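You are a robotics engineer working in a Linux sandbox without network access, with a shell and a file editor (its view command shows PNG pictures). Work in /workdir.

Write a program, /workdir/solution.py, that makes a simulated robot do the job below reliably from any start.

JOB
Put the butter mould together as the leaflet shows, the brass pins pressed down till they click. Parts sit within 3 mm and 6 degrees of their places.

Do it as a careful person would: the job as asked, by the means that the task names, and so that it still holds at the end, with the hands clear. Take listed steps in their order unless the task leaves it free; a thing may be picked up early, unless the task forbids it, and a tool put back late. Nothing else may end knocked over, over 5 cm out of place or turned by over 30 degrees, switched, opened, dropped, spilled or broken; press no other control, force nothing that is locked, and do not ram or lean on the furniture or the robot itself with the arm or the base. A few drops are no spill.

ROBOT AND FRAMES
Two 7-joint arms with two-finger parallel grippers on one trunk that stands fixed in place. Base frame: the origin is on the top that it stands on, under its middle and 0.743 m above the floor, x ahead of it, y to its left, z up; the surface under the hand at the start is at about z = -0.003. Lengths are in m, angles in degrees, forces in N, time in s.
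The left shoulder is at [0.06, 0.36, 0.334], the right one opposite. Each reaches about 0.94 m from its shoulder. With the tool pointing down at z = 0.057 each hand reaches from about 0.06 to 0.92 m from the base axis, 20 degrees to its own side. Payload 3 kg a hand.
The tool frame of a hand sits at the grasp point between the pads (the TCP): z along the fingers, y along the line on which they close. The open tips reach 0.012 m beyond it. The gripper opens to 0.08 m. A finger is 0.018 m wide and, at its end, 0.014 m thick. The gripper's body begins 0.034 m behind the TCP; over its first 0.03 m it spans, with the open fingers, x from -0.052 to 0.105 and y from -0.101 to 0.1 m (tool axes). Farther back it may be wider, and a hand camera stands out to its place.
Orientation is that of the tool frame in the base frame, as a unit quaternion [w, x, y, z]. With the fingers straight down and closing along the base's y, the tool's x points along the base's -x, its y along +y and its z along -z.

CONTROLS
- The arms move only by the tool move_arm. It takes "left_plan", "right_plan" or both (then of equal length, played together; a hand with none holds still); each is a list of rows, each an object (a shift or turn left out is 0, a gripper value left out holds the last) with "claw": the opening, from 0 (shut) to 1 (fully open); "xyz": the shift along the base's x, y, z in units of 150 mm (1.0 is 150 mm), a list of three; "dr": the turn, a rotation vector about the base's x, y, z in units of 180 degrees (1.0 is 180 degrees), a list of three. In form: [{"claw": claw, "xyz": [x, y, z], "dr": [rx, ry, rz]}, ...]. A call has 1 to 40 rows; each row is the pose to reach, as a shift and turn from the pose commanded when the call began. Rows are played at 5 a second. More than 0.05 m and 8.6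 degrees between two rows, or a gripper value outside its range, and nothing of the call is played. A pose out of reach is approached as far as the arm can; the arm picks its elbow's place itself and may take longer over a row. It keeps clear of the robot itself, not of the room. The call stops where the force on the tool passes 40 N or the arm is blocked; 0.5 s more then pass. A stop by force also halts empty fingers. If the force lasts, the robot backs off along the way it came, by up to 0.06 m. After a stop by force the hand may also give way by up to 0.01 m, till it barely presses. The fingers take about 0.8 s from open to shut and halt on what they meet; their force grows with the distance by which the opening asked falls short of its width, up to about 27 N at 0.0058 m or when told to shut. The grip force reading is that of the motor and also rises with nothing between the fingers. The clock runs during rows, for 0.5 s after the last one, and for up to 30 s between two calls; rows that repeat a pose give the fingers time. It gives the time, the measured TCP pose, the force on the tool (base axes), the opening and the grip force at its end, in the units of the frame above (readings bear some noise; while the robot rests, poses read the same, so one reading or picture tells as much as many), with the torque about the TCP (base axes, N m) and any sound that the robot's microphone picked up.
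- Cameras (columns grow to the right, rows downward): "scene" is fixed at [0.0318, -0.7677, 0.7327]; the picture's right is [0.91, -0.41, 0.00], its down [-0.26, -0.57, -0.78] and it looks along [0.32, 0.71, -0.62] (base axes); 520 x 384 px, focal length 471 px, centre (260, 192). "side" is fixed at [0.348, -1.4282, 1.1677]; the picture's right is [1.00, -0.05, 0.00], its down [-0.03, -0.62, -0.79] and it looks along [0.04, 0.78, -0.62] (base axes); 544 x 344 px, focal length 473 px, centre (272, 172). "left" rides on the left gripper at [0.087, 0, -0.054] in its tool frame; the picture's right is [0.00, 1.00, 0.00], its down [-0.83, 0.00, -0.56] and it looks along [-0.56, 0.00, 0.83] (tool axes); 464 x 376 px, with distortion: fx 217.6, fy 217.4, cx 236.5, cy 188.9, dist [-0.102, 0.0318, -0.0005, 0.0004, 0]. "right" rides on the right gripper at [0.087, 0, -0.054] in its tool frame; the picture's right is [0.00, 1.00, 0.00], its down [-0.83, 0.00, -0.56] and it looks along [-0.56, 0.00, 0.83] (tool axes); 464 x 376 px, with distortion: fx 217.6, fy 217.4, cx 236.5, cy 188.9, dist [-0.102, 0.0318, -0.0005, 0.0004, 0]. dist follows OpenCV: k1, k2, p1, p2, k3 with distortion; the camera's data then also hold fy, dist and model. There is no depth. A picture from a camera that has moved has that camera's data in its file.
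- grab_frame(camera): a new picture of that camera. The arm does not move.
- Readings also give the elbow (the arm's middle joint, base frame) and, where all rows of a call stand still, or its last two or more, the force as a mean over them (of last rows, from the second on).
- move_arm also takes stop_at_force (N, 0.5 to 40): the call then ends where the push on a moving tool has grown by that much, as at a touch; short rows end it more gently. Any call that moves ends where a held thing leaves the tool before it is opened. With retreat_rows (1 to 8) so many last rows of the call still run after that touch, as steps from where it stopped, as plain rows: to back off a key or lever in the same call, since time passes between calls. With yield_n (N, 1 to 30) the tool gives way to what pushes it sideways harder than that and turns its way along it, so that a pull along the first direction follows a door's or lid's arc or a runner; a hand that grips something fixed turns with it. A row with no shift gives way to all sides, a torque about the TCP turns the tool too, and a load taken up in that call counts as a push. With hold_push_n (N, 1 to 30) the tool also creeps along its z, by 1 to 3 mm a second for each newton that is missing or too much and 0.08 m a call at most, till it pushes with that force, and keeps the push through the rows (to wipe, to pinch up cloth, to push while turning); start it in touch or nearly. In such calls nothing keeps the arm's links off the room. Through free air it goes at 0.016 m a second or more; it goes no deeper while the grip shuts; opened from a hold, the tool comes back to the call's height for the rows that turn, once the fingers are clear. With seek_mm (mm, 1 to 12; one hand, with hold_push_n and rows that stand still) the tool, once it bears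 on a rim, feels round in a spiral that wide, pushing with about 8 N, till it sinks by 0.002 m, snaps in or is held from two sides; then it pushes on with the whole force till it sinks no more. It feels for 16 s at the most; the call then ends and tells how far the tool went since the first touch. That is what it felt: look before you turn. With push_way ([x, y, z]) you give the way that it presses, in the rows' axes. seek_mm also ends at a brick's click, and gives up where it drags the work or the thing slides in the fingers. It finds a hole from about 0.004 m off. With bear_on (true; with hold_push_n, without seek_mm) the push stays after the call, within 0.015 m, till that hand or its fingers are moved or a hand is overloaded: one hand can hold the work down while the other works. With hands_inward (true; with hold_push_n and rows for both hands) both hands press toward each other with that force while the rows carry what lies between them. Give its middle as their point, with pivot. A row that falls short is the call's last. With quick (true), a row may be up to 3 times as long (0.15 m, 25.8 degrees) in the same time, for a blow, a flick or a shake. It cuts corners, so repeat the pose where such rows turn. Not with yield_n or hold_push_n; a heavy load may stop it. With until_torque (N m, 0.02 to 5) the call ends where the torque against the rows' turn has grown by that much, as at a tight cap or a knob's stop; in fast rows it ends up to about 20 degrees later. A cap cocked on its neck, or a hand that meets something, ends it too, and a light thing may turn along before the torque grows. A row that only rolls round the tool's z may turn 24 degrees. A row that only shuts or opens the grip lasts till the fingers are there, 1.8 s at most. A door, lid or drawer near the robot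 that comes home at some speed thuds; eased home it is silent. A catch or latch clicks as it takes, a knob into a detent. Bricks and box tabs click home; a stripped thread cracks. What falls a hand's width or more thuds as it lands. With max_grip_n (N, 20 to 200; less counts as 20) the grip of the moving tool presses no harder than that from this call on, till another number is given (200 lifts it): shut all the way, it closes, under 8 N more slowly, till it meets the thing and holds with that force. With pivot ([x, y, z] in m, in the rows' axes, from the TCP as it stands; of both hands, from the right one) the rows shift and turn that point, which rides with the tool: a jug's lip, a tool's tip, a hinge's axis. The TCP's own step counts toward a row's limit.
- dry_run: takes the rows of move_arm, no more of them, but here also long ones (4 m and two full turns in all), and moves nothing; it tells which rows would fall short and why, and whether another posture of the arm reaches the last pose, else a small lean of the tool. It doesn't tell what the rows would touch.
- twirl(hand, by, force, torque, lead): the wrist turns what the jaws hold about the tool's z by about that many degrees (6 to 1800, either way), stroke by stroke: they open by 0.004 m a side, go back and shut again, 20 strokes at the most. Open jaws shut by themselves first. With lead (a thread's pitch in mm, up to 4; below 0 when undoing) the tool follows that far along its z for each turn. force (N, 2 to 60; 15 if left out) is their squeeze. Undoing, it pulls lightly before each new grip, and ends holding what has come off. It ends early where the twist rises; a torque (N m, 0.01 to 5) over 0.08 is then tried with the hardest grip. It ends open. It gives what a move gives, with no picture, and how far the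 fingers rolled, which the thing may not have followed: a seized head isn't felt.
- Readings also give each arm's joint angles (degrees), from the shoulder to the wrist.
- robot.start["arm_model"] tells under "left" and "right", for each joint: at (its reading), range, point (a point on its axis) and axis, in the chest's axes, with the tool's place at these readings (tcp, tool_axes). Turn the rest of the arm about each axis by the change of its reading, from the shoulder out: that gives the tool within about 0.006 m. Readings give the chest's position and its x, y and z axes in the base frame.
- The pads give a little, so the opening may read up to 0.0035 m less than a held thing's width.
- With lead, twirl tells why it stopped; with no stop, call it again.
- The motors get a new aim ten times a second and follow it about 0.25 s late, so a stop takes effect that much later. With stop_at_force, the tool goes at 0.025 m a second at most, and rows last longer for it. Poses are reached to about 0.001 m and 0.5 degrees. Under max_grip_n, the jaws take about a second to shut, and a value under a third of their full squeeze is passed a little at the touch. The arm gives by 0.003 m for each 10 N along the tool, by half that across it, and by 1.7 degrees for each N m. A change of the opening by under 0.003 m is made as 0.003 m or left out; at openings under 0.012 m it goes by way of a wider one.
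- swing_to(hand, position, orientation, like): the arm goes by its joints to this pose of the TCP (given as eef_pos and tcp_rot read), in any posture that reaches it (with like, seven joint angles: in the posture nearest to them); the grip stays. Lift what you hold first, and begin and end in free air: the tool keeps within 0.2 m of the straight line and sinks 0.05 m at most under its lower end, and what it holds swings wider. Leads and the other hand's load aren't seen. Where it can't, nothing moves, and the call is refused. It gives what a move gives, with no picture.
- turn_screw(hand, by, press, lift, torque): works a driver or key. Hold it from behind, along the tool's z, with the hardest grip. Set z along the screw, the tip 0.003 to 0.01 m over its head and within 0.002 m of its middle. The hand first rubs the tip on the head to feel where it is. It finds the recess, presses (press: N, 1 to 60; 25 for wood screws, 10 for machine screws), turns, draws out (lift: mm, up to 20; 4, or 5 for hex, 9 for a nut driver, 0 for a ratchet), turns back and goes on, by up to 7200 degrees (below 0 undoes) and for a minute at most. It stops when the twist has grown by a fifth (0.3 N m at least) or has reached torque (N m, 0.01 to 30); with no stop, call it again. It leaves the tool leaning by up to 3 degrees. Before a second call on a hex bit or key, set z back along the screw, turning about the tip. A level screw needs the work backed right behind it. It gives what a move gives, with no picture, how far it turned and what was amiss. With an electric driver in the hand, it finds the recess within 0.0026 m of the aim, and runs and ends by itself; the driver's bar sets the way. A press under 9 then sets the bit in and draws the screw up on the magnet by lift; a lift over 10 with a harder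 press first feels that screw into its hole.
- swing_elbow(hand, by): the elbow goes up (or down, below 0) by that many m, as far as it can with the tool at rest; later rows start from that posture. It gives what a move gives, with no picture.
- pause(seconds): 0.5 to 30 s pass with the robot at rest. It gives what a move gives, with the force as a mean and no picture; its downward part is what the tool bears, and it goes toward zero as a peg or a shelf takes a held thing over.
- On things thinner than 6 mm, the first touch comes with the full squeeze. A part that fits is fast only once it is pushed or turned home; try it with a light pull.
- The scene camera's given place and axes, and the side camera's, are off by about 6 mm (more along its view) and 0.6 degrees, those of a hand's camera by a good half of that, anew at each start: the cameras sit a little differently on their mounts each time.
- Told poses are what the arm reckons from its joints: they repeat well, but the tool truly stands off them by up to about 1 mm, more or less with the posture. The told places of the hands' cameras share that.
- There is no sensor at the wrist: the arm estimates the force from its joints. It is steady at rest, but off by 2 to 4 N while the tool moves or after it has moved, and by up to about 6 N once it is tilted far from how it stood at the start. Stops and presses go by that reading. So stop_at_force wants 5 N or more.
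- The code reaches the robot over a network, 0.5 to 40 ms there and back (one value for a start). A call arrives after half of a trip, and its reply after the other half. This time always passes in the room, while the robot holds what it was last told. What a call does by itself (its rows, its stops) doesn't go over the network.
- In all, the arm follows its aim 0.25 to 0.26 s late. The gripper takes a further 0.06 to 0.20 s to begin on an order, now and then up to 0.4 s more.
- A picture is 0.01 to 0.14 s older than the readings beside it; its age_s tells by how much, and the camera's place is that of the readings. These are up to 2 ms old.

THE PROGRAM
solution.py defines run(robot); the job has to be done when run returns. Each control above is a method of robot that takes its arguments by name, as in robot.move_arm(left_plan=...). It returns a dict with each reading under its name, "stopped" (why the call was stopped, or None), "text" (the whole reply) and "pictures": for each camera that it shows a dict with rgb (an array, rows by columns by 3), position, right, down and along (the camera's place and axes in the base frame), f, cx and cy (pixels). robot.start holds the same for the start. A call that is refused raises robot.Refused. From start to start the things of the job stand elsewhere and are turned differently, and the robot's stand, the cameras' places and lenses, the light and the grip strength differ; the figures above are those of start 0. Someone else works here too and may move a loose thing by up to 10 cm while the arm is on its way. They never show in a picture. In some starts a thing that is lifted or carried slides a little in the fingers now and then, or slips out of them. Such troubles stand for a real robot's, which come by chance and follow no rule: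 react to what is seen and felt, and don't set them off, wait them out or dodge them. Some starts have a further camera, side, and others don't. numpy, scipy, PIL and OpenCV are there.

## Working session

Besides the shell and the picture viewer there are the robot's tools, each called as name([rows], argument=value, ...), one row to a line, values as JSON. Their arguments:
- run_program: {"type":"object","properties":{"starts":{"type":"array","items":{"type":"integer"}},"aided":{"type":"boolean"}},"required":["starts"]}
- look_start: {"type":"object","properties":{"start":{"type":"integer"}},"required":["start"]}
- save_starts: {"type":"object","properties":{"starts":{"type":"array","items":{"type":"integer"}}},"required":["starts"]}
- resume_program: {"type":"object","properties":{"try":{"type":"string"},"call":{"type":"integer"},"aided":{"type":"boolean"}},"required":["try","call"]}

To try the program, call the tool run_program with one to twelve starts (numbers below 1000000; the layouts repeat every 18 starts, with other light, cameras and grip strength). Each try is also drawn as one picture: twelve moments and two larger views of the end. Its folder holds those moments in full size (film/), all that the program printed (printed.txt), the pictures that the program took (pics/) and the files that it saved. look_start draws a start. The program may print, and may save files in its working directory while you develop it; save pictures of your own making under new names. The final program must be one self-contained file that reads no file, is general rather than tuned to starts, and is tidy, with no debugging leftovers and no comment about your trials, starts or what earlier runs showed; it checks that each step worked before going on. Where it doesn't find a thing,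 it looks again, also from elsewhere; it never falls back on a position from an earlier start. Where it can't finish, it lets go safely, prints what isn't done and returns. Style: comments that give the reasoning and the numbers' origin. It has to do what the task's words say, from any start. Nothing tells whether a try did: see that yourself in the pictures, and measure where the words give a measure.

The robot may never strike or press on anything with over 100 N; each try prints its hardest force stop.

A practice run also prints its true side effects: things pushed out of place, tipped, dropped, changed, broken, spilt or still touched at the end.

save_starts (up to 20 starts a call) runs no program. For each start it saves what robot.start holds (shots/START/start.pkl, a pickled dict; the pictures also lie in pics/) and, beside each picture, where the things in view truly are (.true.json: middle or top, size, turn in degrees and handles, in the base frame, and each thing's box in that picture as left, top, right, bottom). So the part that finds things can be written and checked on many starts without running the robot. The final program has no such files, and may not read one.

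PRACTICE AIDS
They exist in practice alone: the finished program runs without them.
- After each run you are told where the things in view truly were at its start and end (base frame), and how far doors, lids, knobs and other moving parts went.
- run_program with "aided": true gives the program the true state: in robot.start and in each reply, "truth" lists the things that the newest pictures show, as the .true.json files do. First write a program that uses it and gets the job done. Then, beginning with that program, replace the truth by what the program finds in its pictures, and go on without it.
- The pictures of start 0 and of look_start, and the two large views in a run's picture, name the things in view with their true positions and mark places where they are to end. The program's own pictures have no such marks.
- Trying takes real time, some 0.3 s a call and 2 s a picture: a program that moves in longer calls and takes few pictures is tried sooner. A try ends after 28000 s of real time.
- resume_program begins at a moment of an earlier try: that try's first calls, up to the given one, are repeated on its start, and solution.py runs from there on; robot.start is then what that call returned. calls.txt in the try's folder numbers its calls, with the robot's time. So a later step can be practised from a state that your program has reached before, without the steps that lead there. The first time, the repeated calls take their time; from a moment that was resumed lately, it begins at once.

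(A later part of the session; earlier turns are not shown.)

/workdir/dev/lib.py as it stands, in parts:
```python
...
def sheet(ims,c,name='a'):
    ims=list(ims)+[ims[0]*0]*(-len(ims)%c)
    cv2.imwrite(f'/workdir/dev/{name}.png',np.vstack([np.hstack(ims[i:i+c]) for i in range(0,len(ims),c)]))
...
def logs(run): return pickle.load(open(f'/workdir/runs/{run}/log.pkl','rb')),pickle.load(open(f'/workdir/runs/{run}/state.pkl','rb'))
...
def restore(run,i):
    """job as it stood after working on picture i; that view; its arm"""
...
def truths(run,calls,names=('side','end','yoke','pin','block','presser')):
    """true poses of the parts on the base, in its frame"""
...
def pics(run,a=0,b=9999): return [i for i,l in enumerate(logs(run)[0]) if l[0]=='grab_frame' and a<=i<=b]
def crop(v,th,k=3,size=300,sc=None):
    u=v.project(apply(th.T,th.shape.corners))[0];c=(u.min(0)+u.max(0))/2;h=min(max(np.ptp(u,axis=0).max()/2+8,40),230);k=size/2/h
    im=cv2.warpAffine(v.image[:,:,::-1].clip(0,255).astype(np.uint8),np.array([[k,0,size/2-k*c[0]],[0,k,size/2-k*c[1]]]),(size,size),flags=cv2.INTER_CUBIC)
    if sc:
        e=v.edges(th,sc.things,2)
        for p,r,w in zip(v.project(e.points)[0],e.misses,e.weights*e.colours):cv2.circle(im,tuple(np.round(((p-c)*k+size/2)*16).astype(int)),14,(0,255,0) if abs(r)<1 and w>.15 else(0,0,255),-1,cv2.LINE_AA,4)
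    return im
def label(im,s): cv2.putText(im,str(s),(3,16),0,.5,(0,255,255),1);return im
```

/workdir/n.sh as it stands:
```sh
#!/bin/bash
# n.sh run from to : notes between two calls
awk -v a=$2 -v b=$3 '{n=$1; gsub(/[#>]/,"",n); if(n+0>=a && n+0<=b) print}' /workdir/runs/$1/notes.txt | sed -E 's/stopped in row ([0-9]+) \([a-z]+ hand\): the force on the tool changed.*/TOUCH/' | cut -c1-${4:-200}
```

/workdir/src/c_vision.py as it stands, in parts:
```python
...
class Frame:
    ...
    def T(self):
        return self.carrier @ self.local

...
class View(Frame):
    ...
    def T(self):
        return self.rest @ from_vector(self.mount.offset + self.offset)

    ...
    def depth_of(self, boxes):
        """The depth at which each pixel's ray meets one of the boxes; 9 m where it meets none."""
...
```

```bash
cd /workdir; grep -E "^[0-9]+> (plan|SETBACK|short|DROP|stays|locate|press|seat)" runs/030_start94/notes.txt | cut -c1-175 | head -120
```

```text
28> stays <grooved off[2.3 0.2 0.1 0 0.1 0.5] err[0.1 0.9 -3.6 -0.4 3]> 0.49
28> locate <grooved off[0 0 0 0 0 0] err[0.4 0.5 0.4 -0.5 3]> 0.70 [0.67 0.69 0.69 0.7]
29> plan left <grooved off[0 0 0 0 0 0] err[0.4 0.5 0.4 -0.5 3]> 3.43 Carry 0.01 -1.00 -1.00 seat [0 -0.033 0.014] [0 0 1]
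56> short 0.35 1 <grooved off[0.2 0.2 0.2 -0.1 -0.1 0] err[-0.4 0.5 1.3 -0.5 0]>
60> seat <grooved off[0.3 0 0 0 -0 0.1] err[-0.3 0.6 0.6 -0.4 0]> 0.87 117
61> plan left <end off[-0 -0 0 -0 -0 0.2] err[0.7 0.8 0.4 0.3 0]> 3.42 Carry 0.01 -0.97 -0.97 seat [-0.06 0 0.022] [0 0 1]
85> short -0.11 1 <end off[-0.2 -0.2 -0.4 0 0.1 0] err[0.3 0.4 0.6 -0.4 0]>
89> seat <end off[0.1 -0.4 -0 0 0 -0.5] err[0 0.6 0.7 -0.8 0]> 0.82 58
90> plan right <end off[-0.1 0.1 -0 -0 -0 -0.1] err[0.3 -0.4 0.3 -0.1 0]> 10.45 Carry 0.01 -1.00 -1.00 TABLE [0.18 0.33 0] [0 0 1]
109> SETBACK the right arm did not get through
117> stays <end off[0.1 -0 0 0 -0 -0.1] err[-138.2 -154.7 39.6 69.7 90]> 0.11
117> locate <end off[0 0 0 0 0 0] err[0.2 -0.2 0.6 -89.9 90]> 0.78 [0.19 0.22 0.26 0.78]
117> plan right <end off[0 0 0 0 0 0] err[0.2 -0.2 0.6 -89.9 90]> 23.91 Carry 0.06 -0.89 -0.45 TABLE [0.126 0.436 0.03] [0 -1 0]
145> short 0.39 1 <end off[-0.2 -0.2 0.3 0 -0.2 -0] err[1.1 -0.4 1.3 -0.5 90]>
148> plan left <end off[0 0 0 0 0 0] err[0.8 -0.8 0.9 -0.5 90]> 14.42 Carry 0.01 -0.64 -0.77 TABLE [0.15 0.45 0] [0 0 1]
177> short -0.02 1 <end off[0.2 -0.2 -0.3 -0.2 -0.1 0.1] err[0.1 0.2 0.5 0.5 0]>
180> plan left <end off[0 0 0 0 0 0] err[-0.2 0.2 0.5 0.5 0]> 5.48 Carry 0.01 -0.97 -0.97 seat [0.06 0 0.022] [0 0 1]
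207> short -0.04 1 <end off[-0.1 -0.3 -0.2 -0.1 0 0] err[-0.1 0.4 0.2 -0.4 0]>
211> seat <end off[0.1 0.4 -0 -0 0 0.1] err[0.4 0.4 0.3 -0.4 0]> 0.82 41
212> plan right <yoke off[0.5 0.6 0 0 0 -0.9] err[0.3 0.9 0.4 0.6 0]> 4.33 Carry 0.02 -0.77 -0.77 seat [-0.078 0 0.058] [0 0 1]
239> short -0.88 1 <yoke off[0.4 -0.1 -0.3 -0 -0.1 0.1] err[0.7 0.1 -0.6 0.2 0]>
243> seat <yoke off[-0 -0.2 -0 -0 -0 -0.3] err[0.4 0.1 0.5 0.2 0]> 0.93 121
244> plan right <yoke off[-2.5 0.4 0 0 0 -0.3] err[-0.2 0.1 0.4 -0.8 0]> 7.12 Carry 0.02 -0.77 -0.77 seat [0.078 0 0.058] [0 0 1]
268> short 9.91 1 <yoke off[0.2 -0.1 -0.4 -0.1 0.5 0] err[0.4 -0.1 -34.3 0.6 59]>
278> SETBACK the right arm cannot reach its goal
278> plan right <yoke off[-2.5 -0.3 0.5 -0.1 33.2 0.2] err[-12.2 0.3 -10.9 0.7 58]> 8.32 Carry 0.02 -0.77 -1.00 TABLE [0.18 0.33 0] [0 0 1]
288> short -0.40 1 <yoke off[-0.1 0.1 -0 0 -0.4 -0] err[0.4 -0.6 0.1 -0.4 0]>
291> plan left <yoke off[0 0 0 0 0 0] err[1 -0.4 0.5 -0.5 0]> 3.22 Carry 0.02 -0.89 -0.89 seat [0.078 0 0.058] [0 0 1]
342> seat <yoke off[-0.2 0.1 0 0 0 0.1] err[0.5 0.3 0.5 -0.4 0]> 0.44 87
342> SETBACK a part of the mould seems to have moved
350> stays <yoke off[-0.1 0.1 -0 0 0 -0] err[0.2 0.6 0.2 -0.3 0]> 0.75
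350> plan left <yoke off[0 -0.5 -3.6 -0.5 -0.9 0.9] err[-14.1 7.7 -18 2.1 35]> 0.81 Carry 0.02 -1.00 -0.87 seat [0.078 0 0.058] [0 0 1]
356> SETBACK the left arm cannot reach its goal
356> plan left <yoke off[-0.3 0.7 -9.2 -0.4 -32.8 0.9] err[-3 -0.9 -19.7 2 64]> 8.73 Carry 0.02 -0.87 -1.00 TABLE [0.18 0.33 0] [0 0 1]
364> SETBACK the yoke slipped out of the fingers
371> stays <yoke off[7.1 -3.1 -0 0 -0 5.5] err[-27.1 11 9.5 -15.7 90]> 0.04
371> locate <yoke off[0 0 0 0 0 0] err[-0.2 0 0.5 25.4 90]> 0.51 [0.12 0.17 0.23 0.51]
389> stays <yoke off[-2 0.4 0 -0 -0 5.5] err[-35.8 15.5 9.6 -15.6 90]> 0.04
389> locate <yoke off[0 0 0 0 0 0] err[-0 0.3 0.5 13.9 90]> 0.60 [0.57 0.57 0.57 0.6]
389> plan right <yoke off[0 0 0 0 0 0] err[-0 0.3 0.5 13.9 90]> 17.11 Carry 0.02 -0.97 -0.24 TABLE [0.201 0.342 0.052] [0 -1 0]
416> short -0.44 1 <yoke off[-0 0.1 -0.5 -0 -0.1 0.1] err[0.5 0.1 0 0.6 90]>
420> plan right <yoke off[0 0 0 0 0 0] err[0.7 0.1 0.5 0.5 90]> 6.48 Carry 0.02 -0.82 -0.57 seat [0.078 0 0.058] [0 0 1]
450> short 88.33 1 <yoke off[0.2 0.1 0.5 0 -0.1 0] err[1.5 0.3 -1.3 0.3 4]>
460> short 87.19 2 <yoke off[0 -0 0.7 -0 -0.4 0] err[1.3 -0.2 -1.4 -0.3 4]>
472> short 88.63 3 <yoke off[0.1 -0.1 0.3 0 0 0] err[0.6 0.1 -1 -0.5 3]>
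484> short 86.66 4 <yoke off[0.1 -0.1 0.5 0 -0 -0] err[1.1 -0.3 -2.1 0.3 5]>
496> short 88.45 5 <yoke off[0.1 0 0.5 0 0.1 0] err[0.4 -0.1 -1.1 -0.3 3]>
506> short 90.26 6 <yoke off[-0 0 -1.4 -0 2.9 0.1] err[0.3 -0.7 -0.3 -0.3 1]>
518> short 91.18 7 <yoke off[0.3 -0 0.6 -0 -0.4 -0] err[0.5 -0.3 -0.6 -0.4 0]>
528> short 87.95 8 <yoke off[0 0.1 0.5 -0.1 -0.4 -0] err[1.7 -0.5 -1.7 -0.3 4]>
529> SETBACK the right arm did not get the yoke into its place
529> plan right <yoke off[0 0.1 0.5 -0.1 -0.4 -0] err[1.2 -0.6 -1.4 -0.3 4]> 9.51 Carry 0.02 -0.80 -0.80 TABLE [0.18 0.33 0] [0 0 1]
540> short 0.45 1 <yoke off[-0 0.2 0.3 0 -0.7 -0.1] err[0.7 -0.6 0.9 0.3 0]>
543> plan left <yoke off[0 0 0 0 0 0] err[1 -1.4 0.5 0.5 0]> 4.09 Carry 0.02 -0.89 -0.89 seat [0.078 0 0.058] [0 0 1]
597> short 22.73 1 <yoke off[-0 0.1 0.5 0.1 0.1 -0.2] err[4.9 -1.8 -18.2 0.6 64]>
631> seat <yoke off[-0.3 0.1 0 -0 0 -0.5] err[0.7 0.5 0.3 -1 0]> 0.44 78
631> SETBACK a part of the mould seems to have moved
639> stays <yoke off[0.2 -0.2 -0 0 0 -0.2] err[0.2 -0.1 0.4 -0.5 0]> 0.75
639> plan left <yoke off[-0.1 -0.1 -7.8 -0.1 -3 0.2] err[-14 9.2 -23.6 -1.6 46]> 3.56 Carry 0.02 -1.00 -0.93 seat [0.078 0 0.058] [0 0 1]
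668> short 16.09 1 <yoke off[-0 -0 -0.4 -0.1 0.2 0] err[7.5 -1.2 -30.5 -2.5 71]>
689> seat <yoke off[-0.1 -0.1 0 0 0 0.3] err[-0.4 1.9 0.6 -0.4 0]> 0.37 43
689> SETBACK a part of the mould seems to have moved
698> stays <yoke off[0.7 0.6 -0 -0 0 0.2] err[0.5 0.8 0.5 -0.4 0]> 0.79
698> plan left <yoke off[0 -0.1 -0.3 -0.1 -2.4 0.2] err[-15.9 10.5 -24.6 -2.2 45]> 1.11 Carry 0.02 -1.00 -0.89 seat [0.078 0 0.058] [0 0 1]
737> short -3.86 1 <yoke off[0.4 -0.2 -12.9 -0 1.5 0.3] err[5.9 -0.6 -43.3 -2.3 75]>
741> SETBACK the base is not where it was
753> stays <base off[1.2 -2.6 0 0 -0 1.2] err[0.1 0.3 0.4 -0.3 0]> 0.73
763> stays <yoke off[-0.4 0.2 0 0 -0 -0.8] err[-7.8 -0.3 2.6 -1.2 90]> 0.16
763> locate <yoke off[0 0 0 0 0 0] err[4.7 -23.4 -21.6 85.3 90]> 0.25 [0.08 0.09 0.1 0.25]
779> stays <yoke off[-0.5 0 -0 0 -0 -0.3] err[-7.7 -0.3 2.1 -0.7 90]> 0.17
779> locate <yoke off[0 0 0 0 0 0] err[59.2 53.3 -26.5 4.2 0]> 0.37 [0.23 0.25 0.29 0.37]
794> locate <yoke off[0 0 0 0 0 0] err[4 -5.2 29.7 -0.6 0]> 0.26 [0.15 0.21 0.24 0.26]
801> stays <yoke off[1 0.2 0 -0 0 0.9] err[-7.8 -1.6 2.5 0.7 90]> 0.12
801> locate <yoke off[0 0 0 0 0 0] err[2.8 -12.1 -21.5 0.5 90]> 0.27 [0.19 0.2 0.21 0.27]
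813> stays <yoke off[0.6 -0 0 -0 0 1.6] err[-8.1 -0.9 2.3 1.4 90]> 0.10
813> locate <yoke off[0 0 0 0 0 0] err[0.2 -0.6 -0.7 0.4 90]> 0.76 [0.21 0.23 0.23 0.76]
813> plan right <yoke off[0 0 0 0 0 0] err[0.2 -0.6 -0.7 0.4 90]> 12.32 Carry 0.02 -0.58 -0.82 seat [0.078 0 0.058] [0 0 1]
857> short 9.81 1 <yoke off[-0.1 -0 0 -0 1.4 0.1] err[-4.9 -0.7 -41.5 1.2 46]>
865> SETBACK the right arm cannot reach its goal
865> plan right <yoke off[-1.5 0.1 -0.4 0.3 -1.4 -0.2] err[-0.8 -0.5 0.7 0.7 45]> 8.83 Carry 0.02 -0.82 -0.98 TABLE [0.18 0.33 0] [0 0 1]
876> short -0.59 1 <yoke off[-0.3 -0.1 -0.4 -0 -1.5 -0] err[0.6 -0.1 0.5 0.5 0]>
879> plan left <yoke off[0 0 0 0 0 0] err[0 -0.4 0.5 0.5 0]> 3.71 Carry 0.02 -0.89 -0.89 seat [0.078 0 0.058] [0 0 1]
945> SETBACK the left arm has the other one in its way
946> plan left <yoke off[-0.2 0.1 -1.6 0.1 3 -0.2] err[16.9 -1.3 -12.7 0.3 74]> 10.71 Carry 0.02 -0.88 -0.87 TABLE [0.15 0.45 0] [0 0 1]
957> short 117.65 1 <yoke off[-0 -0 -0.2 0.1 -0 -0] err[-0.1 0.4 -9.9 -0.4 75]>
961> SETBACK the left arm cannot reach its goal
962> plan left <yoke off[0.2 0.1 0.1 -0.1 -14.6 0] err[-1.6 1.8 -11.5 -0.4 90]> 11.88 Carry 0.02 -0.88 -0.57 TABLE [0.15 0.45 0] [0 0 1]
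973> short 0.03 1 <yoke off[0.1 0.1 2.2 0 -4.2 0] err[-6.8 5.3 0.6 -0.5 0]>
976> plan left <yoke off[0 0 0 0 0 0] err[-7.2 5.2 0.5 -0.5 0]> 5.65 Carry 0.02 -0.89 -0.89 seat [0.078 0 0.058] [0 0 1]
993> SETBACK the left arm did not get through
1003> stays <yoke off[-1.5 9.7 0 0 0 -2.1] err[-35.7 104.9 0.5 21.5 180]> 0.00
1003> locate <yoke off[0 0 0 0 0 0] err[0.1 -0 0.6 -0.2 180]> 0.86 [0.14 0.52 0.58 0.86]
1003> plan left <yoke off[0 0 0 0 0 0] err[0.1 -0 0.6 -0.2 180]> 17.55 Carry 0.02 -0.97 -0.24 TABLE [0.15 0.426 0.052] [0 -1 0]
1028> short -0.21 1 <yoke off[-0.1 0.1 0 -0 0.2 0.1] err[0.4 0.2 0.3 -0.4 90]>
1031> plan right <yoke off[0 0 0 0 0 0] err[0.1 0 0.5 -0.5 90]> 7.60 Carry 0.02 -0.77 -0.64 seat [0.078 0 0.058] [0 0 1]
1064> short 14.12 1 <yoke off[0.3 0.1 0.1 0.1 0.2 -0.1] err[-7 -1.6 -36.3 1.9 44]>
1072> SETBACK the right arm cannot reach its goal
1072> plan right <yoke off[-1.5 -0 -1 0.7 -1.8 -0.7] err[-0.7 -0.2 0.3 0.9 44]> 6.03 Carry 0.02 -0.58 -0.98 TABLE [0.18 0.33 0] [0 0 1]
1083> short -0.19 1 <yoke off[-0 -0 -0 -0.2 0.1 0.2] err[0.5 0.1 0.3 -0.8 0]>
1086> plan left <yoke off[0 0 0 0 0 0] err[1 -0.4 0.5 -0.5 0]> 7.22 Carry 0.02 -0.82 -0.82 seat [0.078 0 0.058] [0 0 1]
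1118> SETBACK the left arm cannot reach its goal
1119> SETBACK no way was found to bring the yoke to its seat
1119> SETBACK no way was found to bring the yoke to its seat
1119> SETBACK no way was found to bring the yoke to its seat
1119> SETBACK no way was found to bring the yoke to its seat
1119> SETBACK no way was found to bring the yoke to its seat
```

View /workdir/runs/030_start94/film.png

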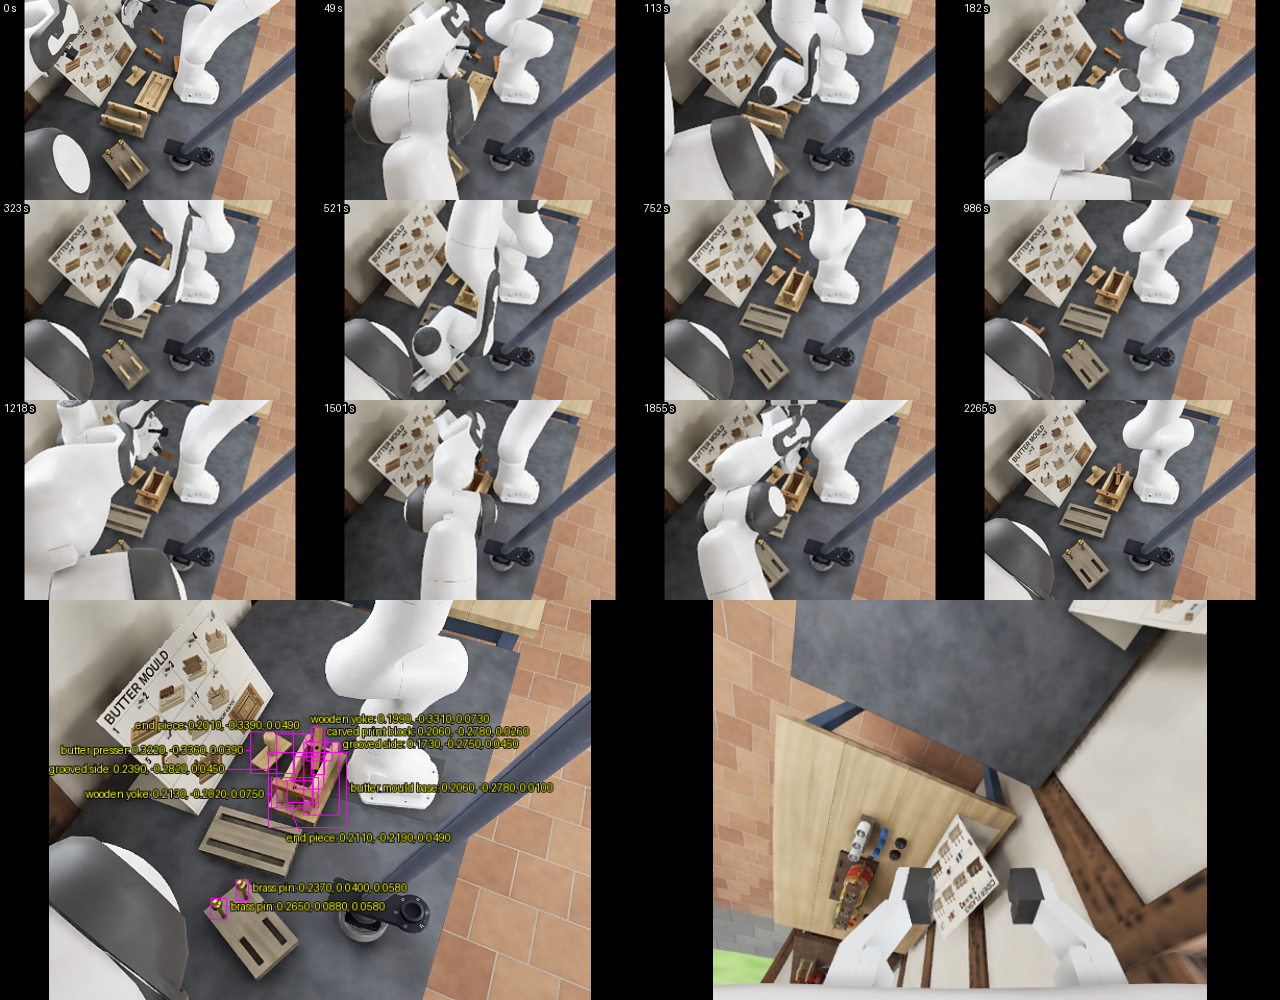

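```bash
cd /workdir; ./n.sh 030_start94 258 278 170; ./n.sh 030_start94 305 335 170; cd dev; cat > t3.py <<'E'
from lib import *
run='030_start94';ims=[]
for i in pics(run,258,278)+pics(run,308,335):
    j,v,a=restore(run,i);ims.append(label(crop(v,j.base,size=420),i))
sheet(ims[:12],4);truths(run,[243,263,264,266,267,268,269,312,314,316,318,320,450],('side','end','yoke'))
E
python t3.py
```

```text
  #258 move r 796.60 [312.4 -503 163] [-79 -2 51 148 -0 74 -4] [0.6 1.7 -0.4] 17.00   
  #259 swin r 799.70 [230.4 -358.1 220.8] [2 -32 -5 166 1 85 4] [-1.7 2.6 -0.4] 17.00   
261> held 1 <yoke off[0.2 0.2 -0.3 0.1 -0.4 0.4] err[0.2 0.1 -0.9 -0.2 0]> 0.72
261> track <base off[1.1 -2.3 -0.1 0 0 1] err[0 -0.4 0.4 -0.5 0]> 0.89 354
  #263 move r 802.40 [229.7 -358.4 212.6] [2 -31 -5 167 0 84 5] [-1.9 2.1 0.6] 17.00   
265> held 1 <yoke off[0.2 -0.1 -0.4 -0.1 0.5 0] err[0.3 0.5 -0.2 -0.2 1]> 0.66
265> track <base off[1 -2.4 -0.1 0 -0 1] err[-0.1 -0.5 0.4 -0.5 0]> 0.91 367
  #267 move r 805.00 [230 -358.5 213.4] [2 -32 -5 167 1 84 5] [-2 2.5 0.9] 17.00   
  #268 move r 813.00 [229 -358.2 111.3] [3 -10 -6 170 2 60 2] [1.8 3.2 1.8] 17.00 TOUCH
268> short 9.91 1 <yoke off[0.2 -0.1 -0.4 -0.1 0.5 0] err[0.4 -0.1 -34.3 0.6 59]>
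  #269 move r 815.70 [228.8 -359 213.5] [2 -31 -5 167 1 84 4] [1.2 2.9 0.4] 17.00   
271> slid <yoke off[-0.8 -0.4 15.5 -0 35.7 0.3] err[-9.4 -0.5 5.2 0.7 58]> 0.04
271> held 1 <yoke off[-0.2 0.1 -1.9 0.1 2.9 0.1] err[-0.8 -0.5 -33.8 0.6 58]> 0.04
271> track <base off[1.3 -2.4 0 0 0.1 1.2] err[0.2 -0.6 0.5 -0.3 0]> 0.76 377
  #272 swin l 822.80 [322.9 -35.7 369.5] [55 -14 1 128 0 66 -20] [1.2 1.1 1.6] 26.00   
  #273 swin l 824.50 [208.5 -189.4 326.3] [87 -5 -13 134 16 28 -33] [1.7 0 0.4] 26.00   
  #276 swin l 827.90 [386.5 -104.3 363.3] [56 2 -1 111 0 67 -38] [0.2 -0.6 2.2] 26.00   
  #277 swin l 830.30 [567.5 175.9 649.9] [25 8 -6 60 1 112 -1] [1.6 -1.2 0.3] 26.00   
277> slid <yoke off[3 -0.4 0.6 0.1 20.4 0.7] err[-4.9 -0.8 -20.1 1.2 58]> 0.15
277> held 2 <yoke off[-2.5 -0.3 0.5 -0.1 33.2 0.2] err[-12.2 0.3 -10.9 0.7 58]> 0.15
277> across 2 <yoke off[-2.5 -0.3 0.5 -0.1 33.2 0.2] err[-12.2 0.3 -10.9 0.7 58]> <base off[1.2 -2.4 0.1 -0.1 0.1 1.1] err[0.1 -0.6 0.5 -0.4 0]> [0.17 -0.04 0.18 0.01 0.0
278> SETBACK the right arm cannot reach its goal
278> plan right <yoke off[-2.5 -0.3 0.5 -0.1 33.2 0.2] err[-12.2 0.3 -10.9 0.7 58]> 8.32 Carry 0.02 -0.77 -1.00 TABLE [0.18 0.33 0] [0 0 1]
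  #305 move l 876.80 [467.4 9 37.1] [35 40 5 105 -2 63 -175] [0.1 1 0.8] 34.00   
  #306 move l 877.90 [467.4 9 37.2] [36 39 5 105 -2 63 -175] [0.1 1.1 1.3] 17.30   
  #307 move l 879.60 [467 9.3 67.4] [35 36 6 106 -2 65 -175] [0.4 0.9 0.7] 17.30   
  #308 move l 881.40 [467.4 9.5 158] [34 27 7 106 -1 75 -175] [1.6 0.6 1.9] 17.30   
  #309 swin r 884.40 [520.1 -359.8 550.1] [0 -16 0 104 -0 92 0] [-1.7 1 1.2] 33.00   
  #310 swin l 886.20 [386.4 -105 363.7] [38 18 14 88 10 97 -149] [1.7 0.3 1.7] 17.30   
  #311 swin l 888.10 [215.1 -356.7 214.5] [78 50 -12 61 33 84 -123] [2.6 0.6 1.3] 17.30   
313> slid <yoke off[6.4 0.2 -0.3 0.1 -1.2 -0.4] err[-5.9 0.8 1 0.1 0]> 0.45
313> held 1 <yoke off[0.8 -0 -0.1 0.1 -0 -0] err[0.1 0.3 0.9 0.5 0]> 0.44
313> track <base off[1.4 -2.1 0.2 0.1 0.1 1.1] err[0.4 -0.3 0.6 -0.4 0]> 0.79 456
  #315 move l 895.90 [212.5 -357.8 115.1] [78 57 -11 62 36 77 -128] [1.4 0.9 1] 17.30 TOUCH
317> slid <yoke off[17.1 -0.1 0.4 -0.1 -3.6 0.2] err[-14.3 1.4 -21.3 1.5 63]> 0.30
317> held 1 <yoke off[-0.1 -0.2 3.1 -0.2 2.9 0.3] err[4.9 -0.5 -20.6 1.5 63]> 0.14
317> track <base off[0.8 -2.3 -0 0.1 0.1 1] err[-0.2 -0.4 0.4 -0.5 0]> 0.77 434
318> REFUSED swing_to it found no way there; nothing moved
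  #320 move r 899.90 [509.4 -393.6 536.3] [-1 -17 -3 107 -0 92 -7] [-0.3 0.7 1] 33.00   
  #321 move r 900.90 [496.8 -424.2 522] [-2 -19 -6 111 -1 91 -14] [-0.7 1 0.7] 33.00   
  #322 move r 901.80 [482.6 -453.8 509.9] [-2 -20 -8 113 -2 90 -22] [0 1.8 -1.3] 33.00   
  #323 move r 902.80 [464.3 -480.8 494.1] [-3 -22 -11 116 -2 90 -28] [-0.8 2.7 -0.2] 33.00   
  #324 move r 903.70 [446 -505.4 480] [-4 -24 -14 119 -4 89 -35] [-0.2 2.9 0.4] 33.00   
  #325 move r 904.60 [425.1 -528.2 466] [-5 -25 -17 122 -4 88 -42] [0.5 2.1 -1.4] 33.00   
  #326 move r 905.60 [403 -547.4 451.1] [-5 -27 -20 125 -5 88 -49] [0.9 2.9 -0.6] 33.00   
  #327 move r 906.50 [379.3 -565.9 437.4] [-6 -29 -23 128 -6 88 -55] [0.3 1.8 -1.3] 33.00   
  #328 move r 907.50 [355.6 -579.3 421.4] [-6 -31 -26 131 -7 87 -62] [1 1.2 -0.3] 33.00   
  #329 move r 908.40 [331.2 -590.2 406.8] [-7 -34 -29 134 -9 87 -68] [1.3 1.7 -0.4] 33.00   
  #330 move r 909.30 [306.4 -599.5 390.9] [-8 -36 -32 137 -10 86 -74] [0.5 1.7 -0.5] 33.00   
  #331 move r 910.10 [282.9 -605.1 376.9] [-9 -40 -35 140 -12 86 -80] [0.5 0.8 1] 33.00   
  #332 move r 911.00 [258.4 -607.9 361.2] [-10 -42 -38 143 -14 86 -85] [1 1.6 -0.1] 33.00   
  #333 move r 911.70 [236 -608.7 346.3] [-11 -46 -41 146 -15 86 -91] [1.3 1.7 0.9] 33.00   
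  #334 move r 912.60 [214.4 -606.6 331.3] [-13 -49 -44 149 -17 86 -96] [0.1 0.7 1] 33.00   
  #335 move r 913.30 [193.8 -602.1 316.1] [-14 -53 -47 152 -19 87 -102] [0.8 2 0.9] 33.00   
243 sid(-0 -33 46 y0 t0) pie(61 -1 50 y0 t0) yok(-77 0 76 y-1 t0) sid(0 32 46 y-1 t0) pie(-59 -0 50 y0 t0)
263 sid(-0 -33 46 y0 t0) pie(61 -1 50 y0 t0) yok(-77 0 76 y-1 t0) sid(0 32 46 y-1 t0) pie(-59 -0 50 y0 t0) yok(79 -1 188 y0 t1)
264 sid(-0 -33 46 y0 t0) pie(61 -1 50 y0 t0) yok(-77 0 76 y-1 t0) sid(0 32 46 y-1 t0) pie(-59 -0 50 y0 t0) yok(79 -1 188 y0 t1)
266 sid(-0 -33 46 y0 t0) pie(61 -1 50 y0 t0) yok(-77 0 76 y-1 t0) sid(0 32 46 y-1 t0) pie(-59 -0 50 y0 t0) yok(79 -1 188 y0 t1)
267 sid(-0 -33 46 y0 t0) pie(61 -1 50 y0 t0) yok(-77 0 76 y-1 t0) sid(0 32 46 y-1 t0) pie(-59 -0 50 y0 t0) yok(78 -0 189 y-1 t1)
268 sid(-0 -33 46 y0 t0) pie(61 0 50 y-1 t0) yok(-77 1 76 y0 t0) sid(0 33 46 y0 t2) pie(-59 1 50 y0 t0) yok(78 -2 121 y-1 t59)
269 sid(-0 -33 46 y0 t0) pie(61 -1 50 y0 t0) yok(-77 0 76 y0 t0) sid(0 32 46 y0 t0) pie(-59 1 50 y0 t0) yok(78 -2 223 y-1 t58)
312 sid(-0 -33 46 y0 t0) pie(61 -1 50 y0 t0) yok(-77 0 76 y0 t0) sid(0 32 46 y0 t0) pie(-59 1 50 y0 t0) yok(78 -1 195 y-1 t0)
314 sid(-0 -33 46 y0 t0) pie(61 -1 50 y0 t0) yok(-77 0 76 y0 t0) sid(0 32 46 y0 t0) pie(-59 1 50 y0 t0) yok(78 -1 195 y-1 t0)
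316 sid(-0 -33 46 y0 t0) pie(61 -1 50 y0 t0) yok(-77 0 76 y0 t0) sid(0 32 46 y0 t0) pie(-59 1 50 y0 t0) yok(80 -8 120 y-2 t63)
320 sid(-0 -33 46 y0 t0) pie(61 -1 50 y0 t0) yok(-77 0 76 y0 t0) sid(0 32 46 y0 t0) pie(-59 1 50 y0 t0) yok(80 -8 120 y-2 t63)
450 sid(-0 -33 46 y0 t0) pie(61 0 50 y0 t0) yok(-77 0 76 y0 t0) sid(0 32 46 y0 t0) pie(-59 1 50 y0 t0) yok(78 -2 166 y-1 t4)
```

View /workdir/dev/a.png

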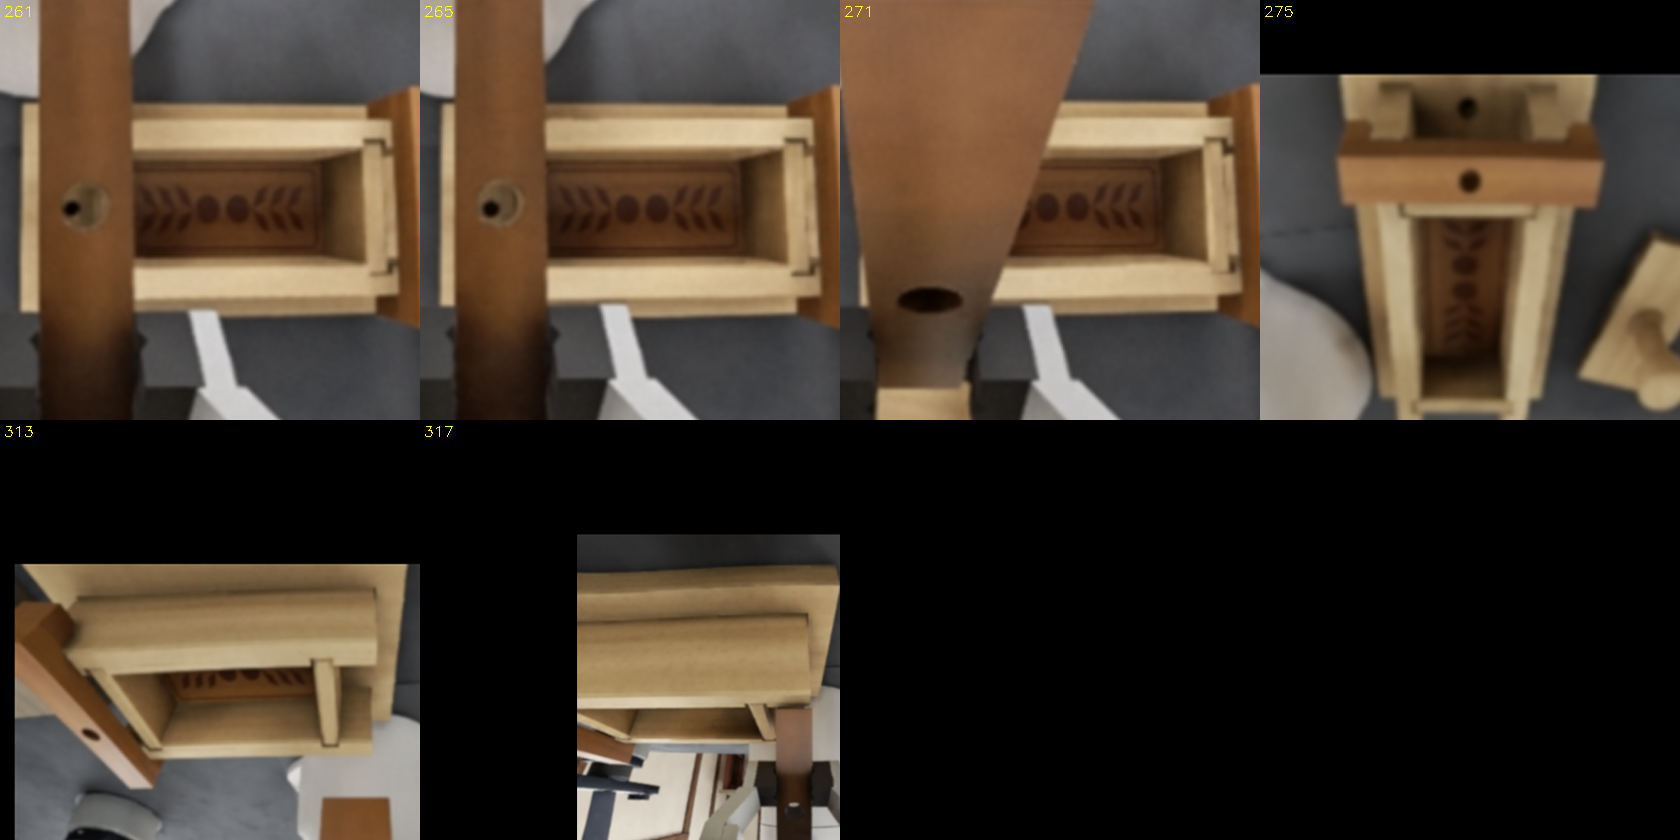

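```bash
cd /workdir/dev; cat > t3.py <<'E'
from lib import *
run='030_start94'
L,S=logs(run)
j,v,a=restore(run,265);print(j.right.chain.shoulder,j.scene.table.T[2,3],j.right.chain.foot)
for i in (450,460,472,484,496,506,518,528,268,315,597):
    o=L[i][2];
    k=i
    while 'truth' not in L[k][2] or not any('yoke' in t['name'] and t['centre'][2]>.1 for t in L[k][2]['truth']):k+=1
    y=[t for t in L[k][2]['truth'] if 'yoke' in t['name'] and t['centre'][2]>.1][0]
    print(i,k,y['centre'],y['yaw'],y['tilt'],y['foot_top_z'],np.round(o['right_joint angles'])[:2],o['right_wrist_force'],o['stopped'])
ims=[]
for i in pics(run,440,480)[:8]+pics(run,265,275)[:3]+pics(run,343,350)[:1]:
    j,v,a=restore(run,i);im=v.image[...,::-1].astype(np.uint8).copy()
    m=(v.depth_of(j.right.chain.foot)<8).astype(np.uint8);cv2.drawContours(im,cv2.findContours(m,1,1)[0],-1,(0,0,255),1)
    ims.append(label(im,f'{i} {a.hand}'))
sheet(ims,4)
E
python t3.py
```

```text
[ 0.0599 -0.3601  0.3339] -0.000576229668871219 Boxes(T=array([[[ 1.    ,  0.    ,  0.    ,  0.0149],
        [ 0.    ,  1.    ,  0.    , -0.3601],
        [ 0.    ,  0.    ,  1.    ,  0.05  ],
        [ 0.    ,  0.    ,  0.    ,  1.    ]]]), size=array([[0.045, 0.003, 0.05 , 0.07 ]]))
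450 450 [0.197, -0.355, 0.165] 84.0 4 [0.144, 0.186] [  5. -14.] [0.3, 3.3, 0.1] stopped in row 11 (right hand): the force on the tool changed by as much as was asked; the commanded pose now lies on the row's line, as far along as the tool got
460 460 [0.198, -0.355, 0.164] 85.0 4 [0.143, 0.186] [  5. -17.] [1.9, 1.6, -0.8] stopped in row 11 (right hand): the force on the tool changed by as much as was asked; the commanded pose now lies on the row's line, as far along as the tool got
472 472 [0.197, -0.355, 0.165] 85.0 3 [0.144, 0.186] [  4. -20.] [1.8, 2.1, 0.7] stopped in row 11 (right hand): the force on the tool changed by as much as was asked; the commanded pose now lies on the row's line, as far along as the tool got
484 484 [0.2, -0.355, 0.164] 84.0 5 [0.142, 0.186] [  4. -23.] [-0.7, 2.1, -0.9] stopped in row 11 (right hand): the force on the tool changed by as much as was asked; the commanded pose now lies on the row's line, as far along as the tool got
496 496 [0.196, -0.355, 0.165] 85.0 3 [0.144, 0.185] [  4. -28.] [0.8, 3.0, -1.1] stopped in row 10 (right hand): the force on the tool changed by as much as was asked; the commanded pose now lies on the row's line, as far along as the tool got
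506 506 [0.202, -0.355, 0.166] 85.0 1 [0.148, 0.185] [  4. -30.] [0.9, 1.9, -1.2] stopped in row 10 (right hand): the force on the tool changed by as much as was asked; the commanded pose now lies on the row's line, as far along as the tool got
518 518 [0.199, -0.356, 0.167] 85.0 0 [0.149, 0.185] [  3. -33.] [1.5, 2.8, -1.0] stopped in row 9 (right hand): the force on the tool changed by as much as was asked; the commanded pose now lies on the row's line, as far along as the tool got
528 528 [0.198, -0.353, 0.165] 85.0 4 [0.143, 0.186] [  3. -32.] [1.0, 1.8, -1.3] stopped in row 11 (right hand): the force on the tool changed by as much as was asked; the commanded pose now lies on the row's line, as far along as the tool got
268 268 [0.197, -0.355, 0.12] 84.0 59 [0.066, 0.173] [  3. -10.] [1.8, 3.2, 1.8] stopped in row 37 (right hand): the force on the tool changed by as much as was asked; the commanded pose now lies on the row's line, as far along as the tool got
315 315 [0.19, -0.355, 0.118] 83.0 63 [0.063, 0.173] [ -0. -16.] [-1.7, 1.2, 1.3] stopped in row 23 (left hand): the force on the tool changed by as much as was asked; the commanded pose now lies on the row's line, as far along as the tool got
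597 597 [0.19, -0.356, 0.117] 83.0 64 [0.063, 0.172] [-0. -9.] [-0.3, 2.2, 0.2] stopped in row 4 (left hand): the force on the tool changed by as much as was asked; the commanded pose now lies on the row's line, as far along as the tool got
```

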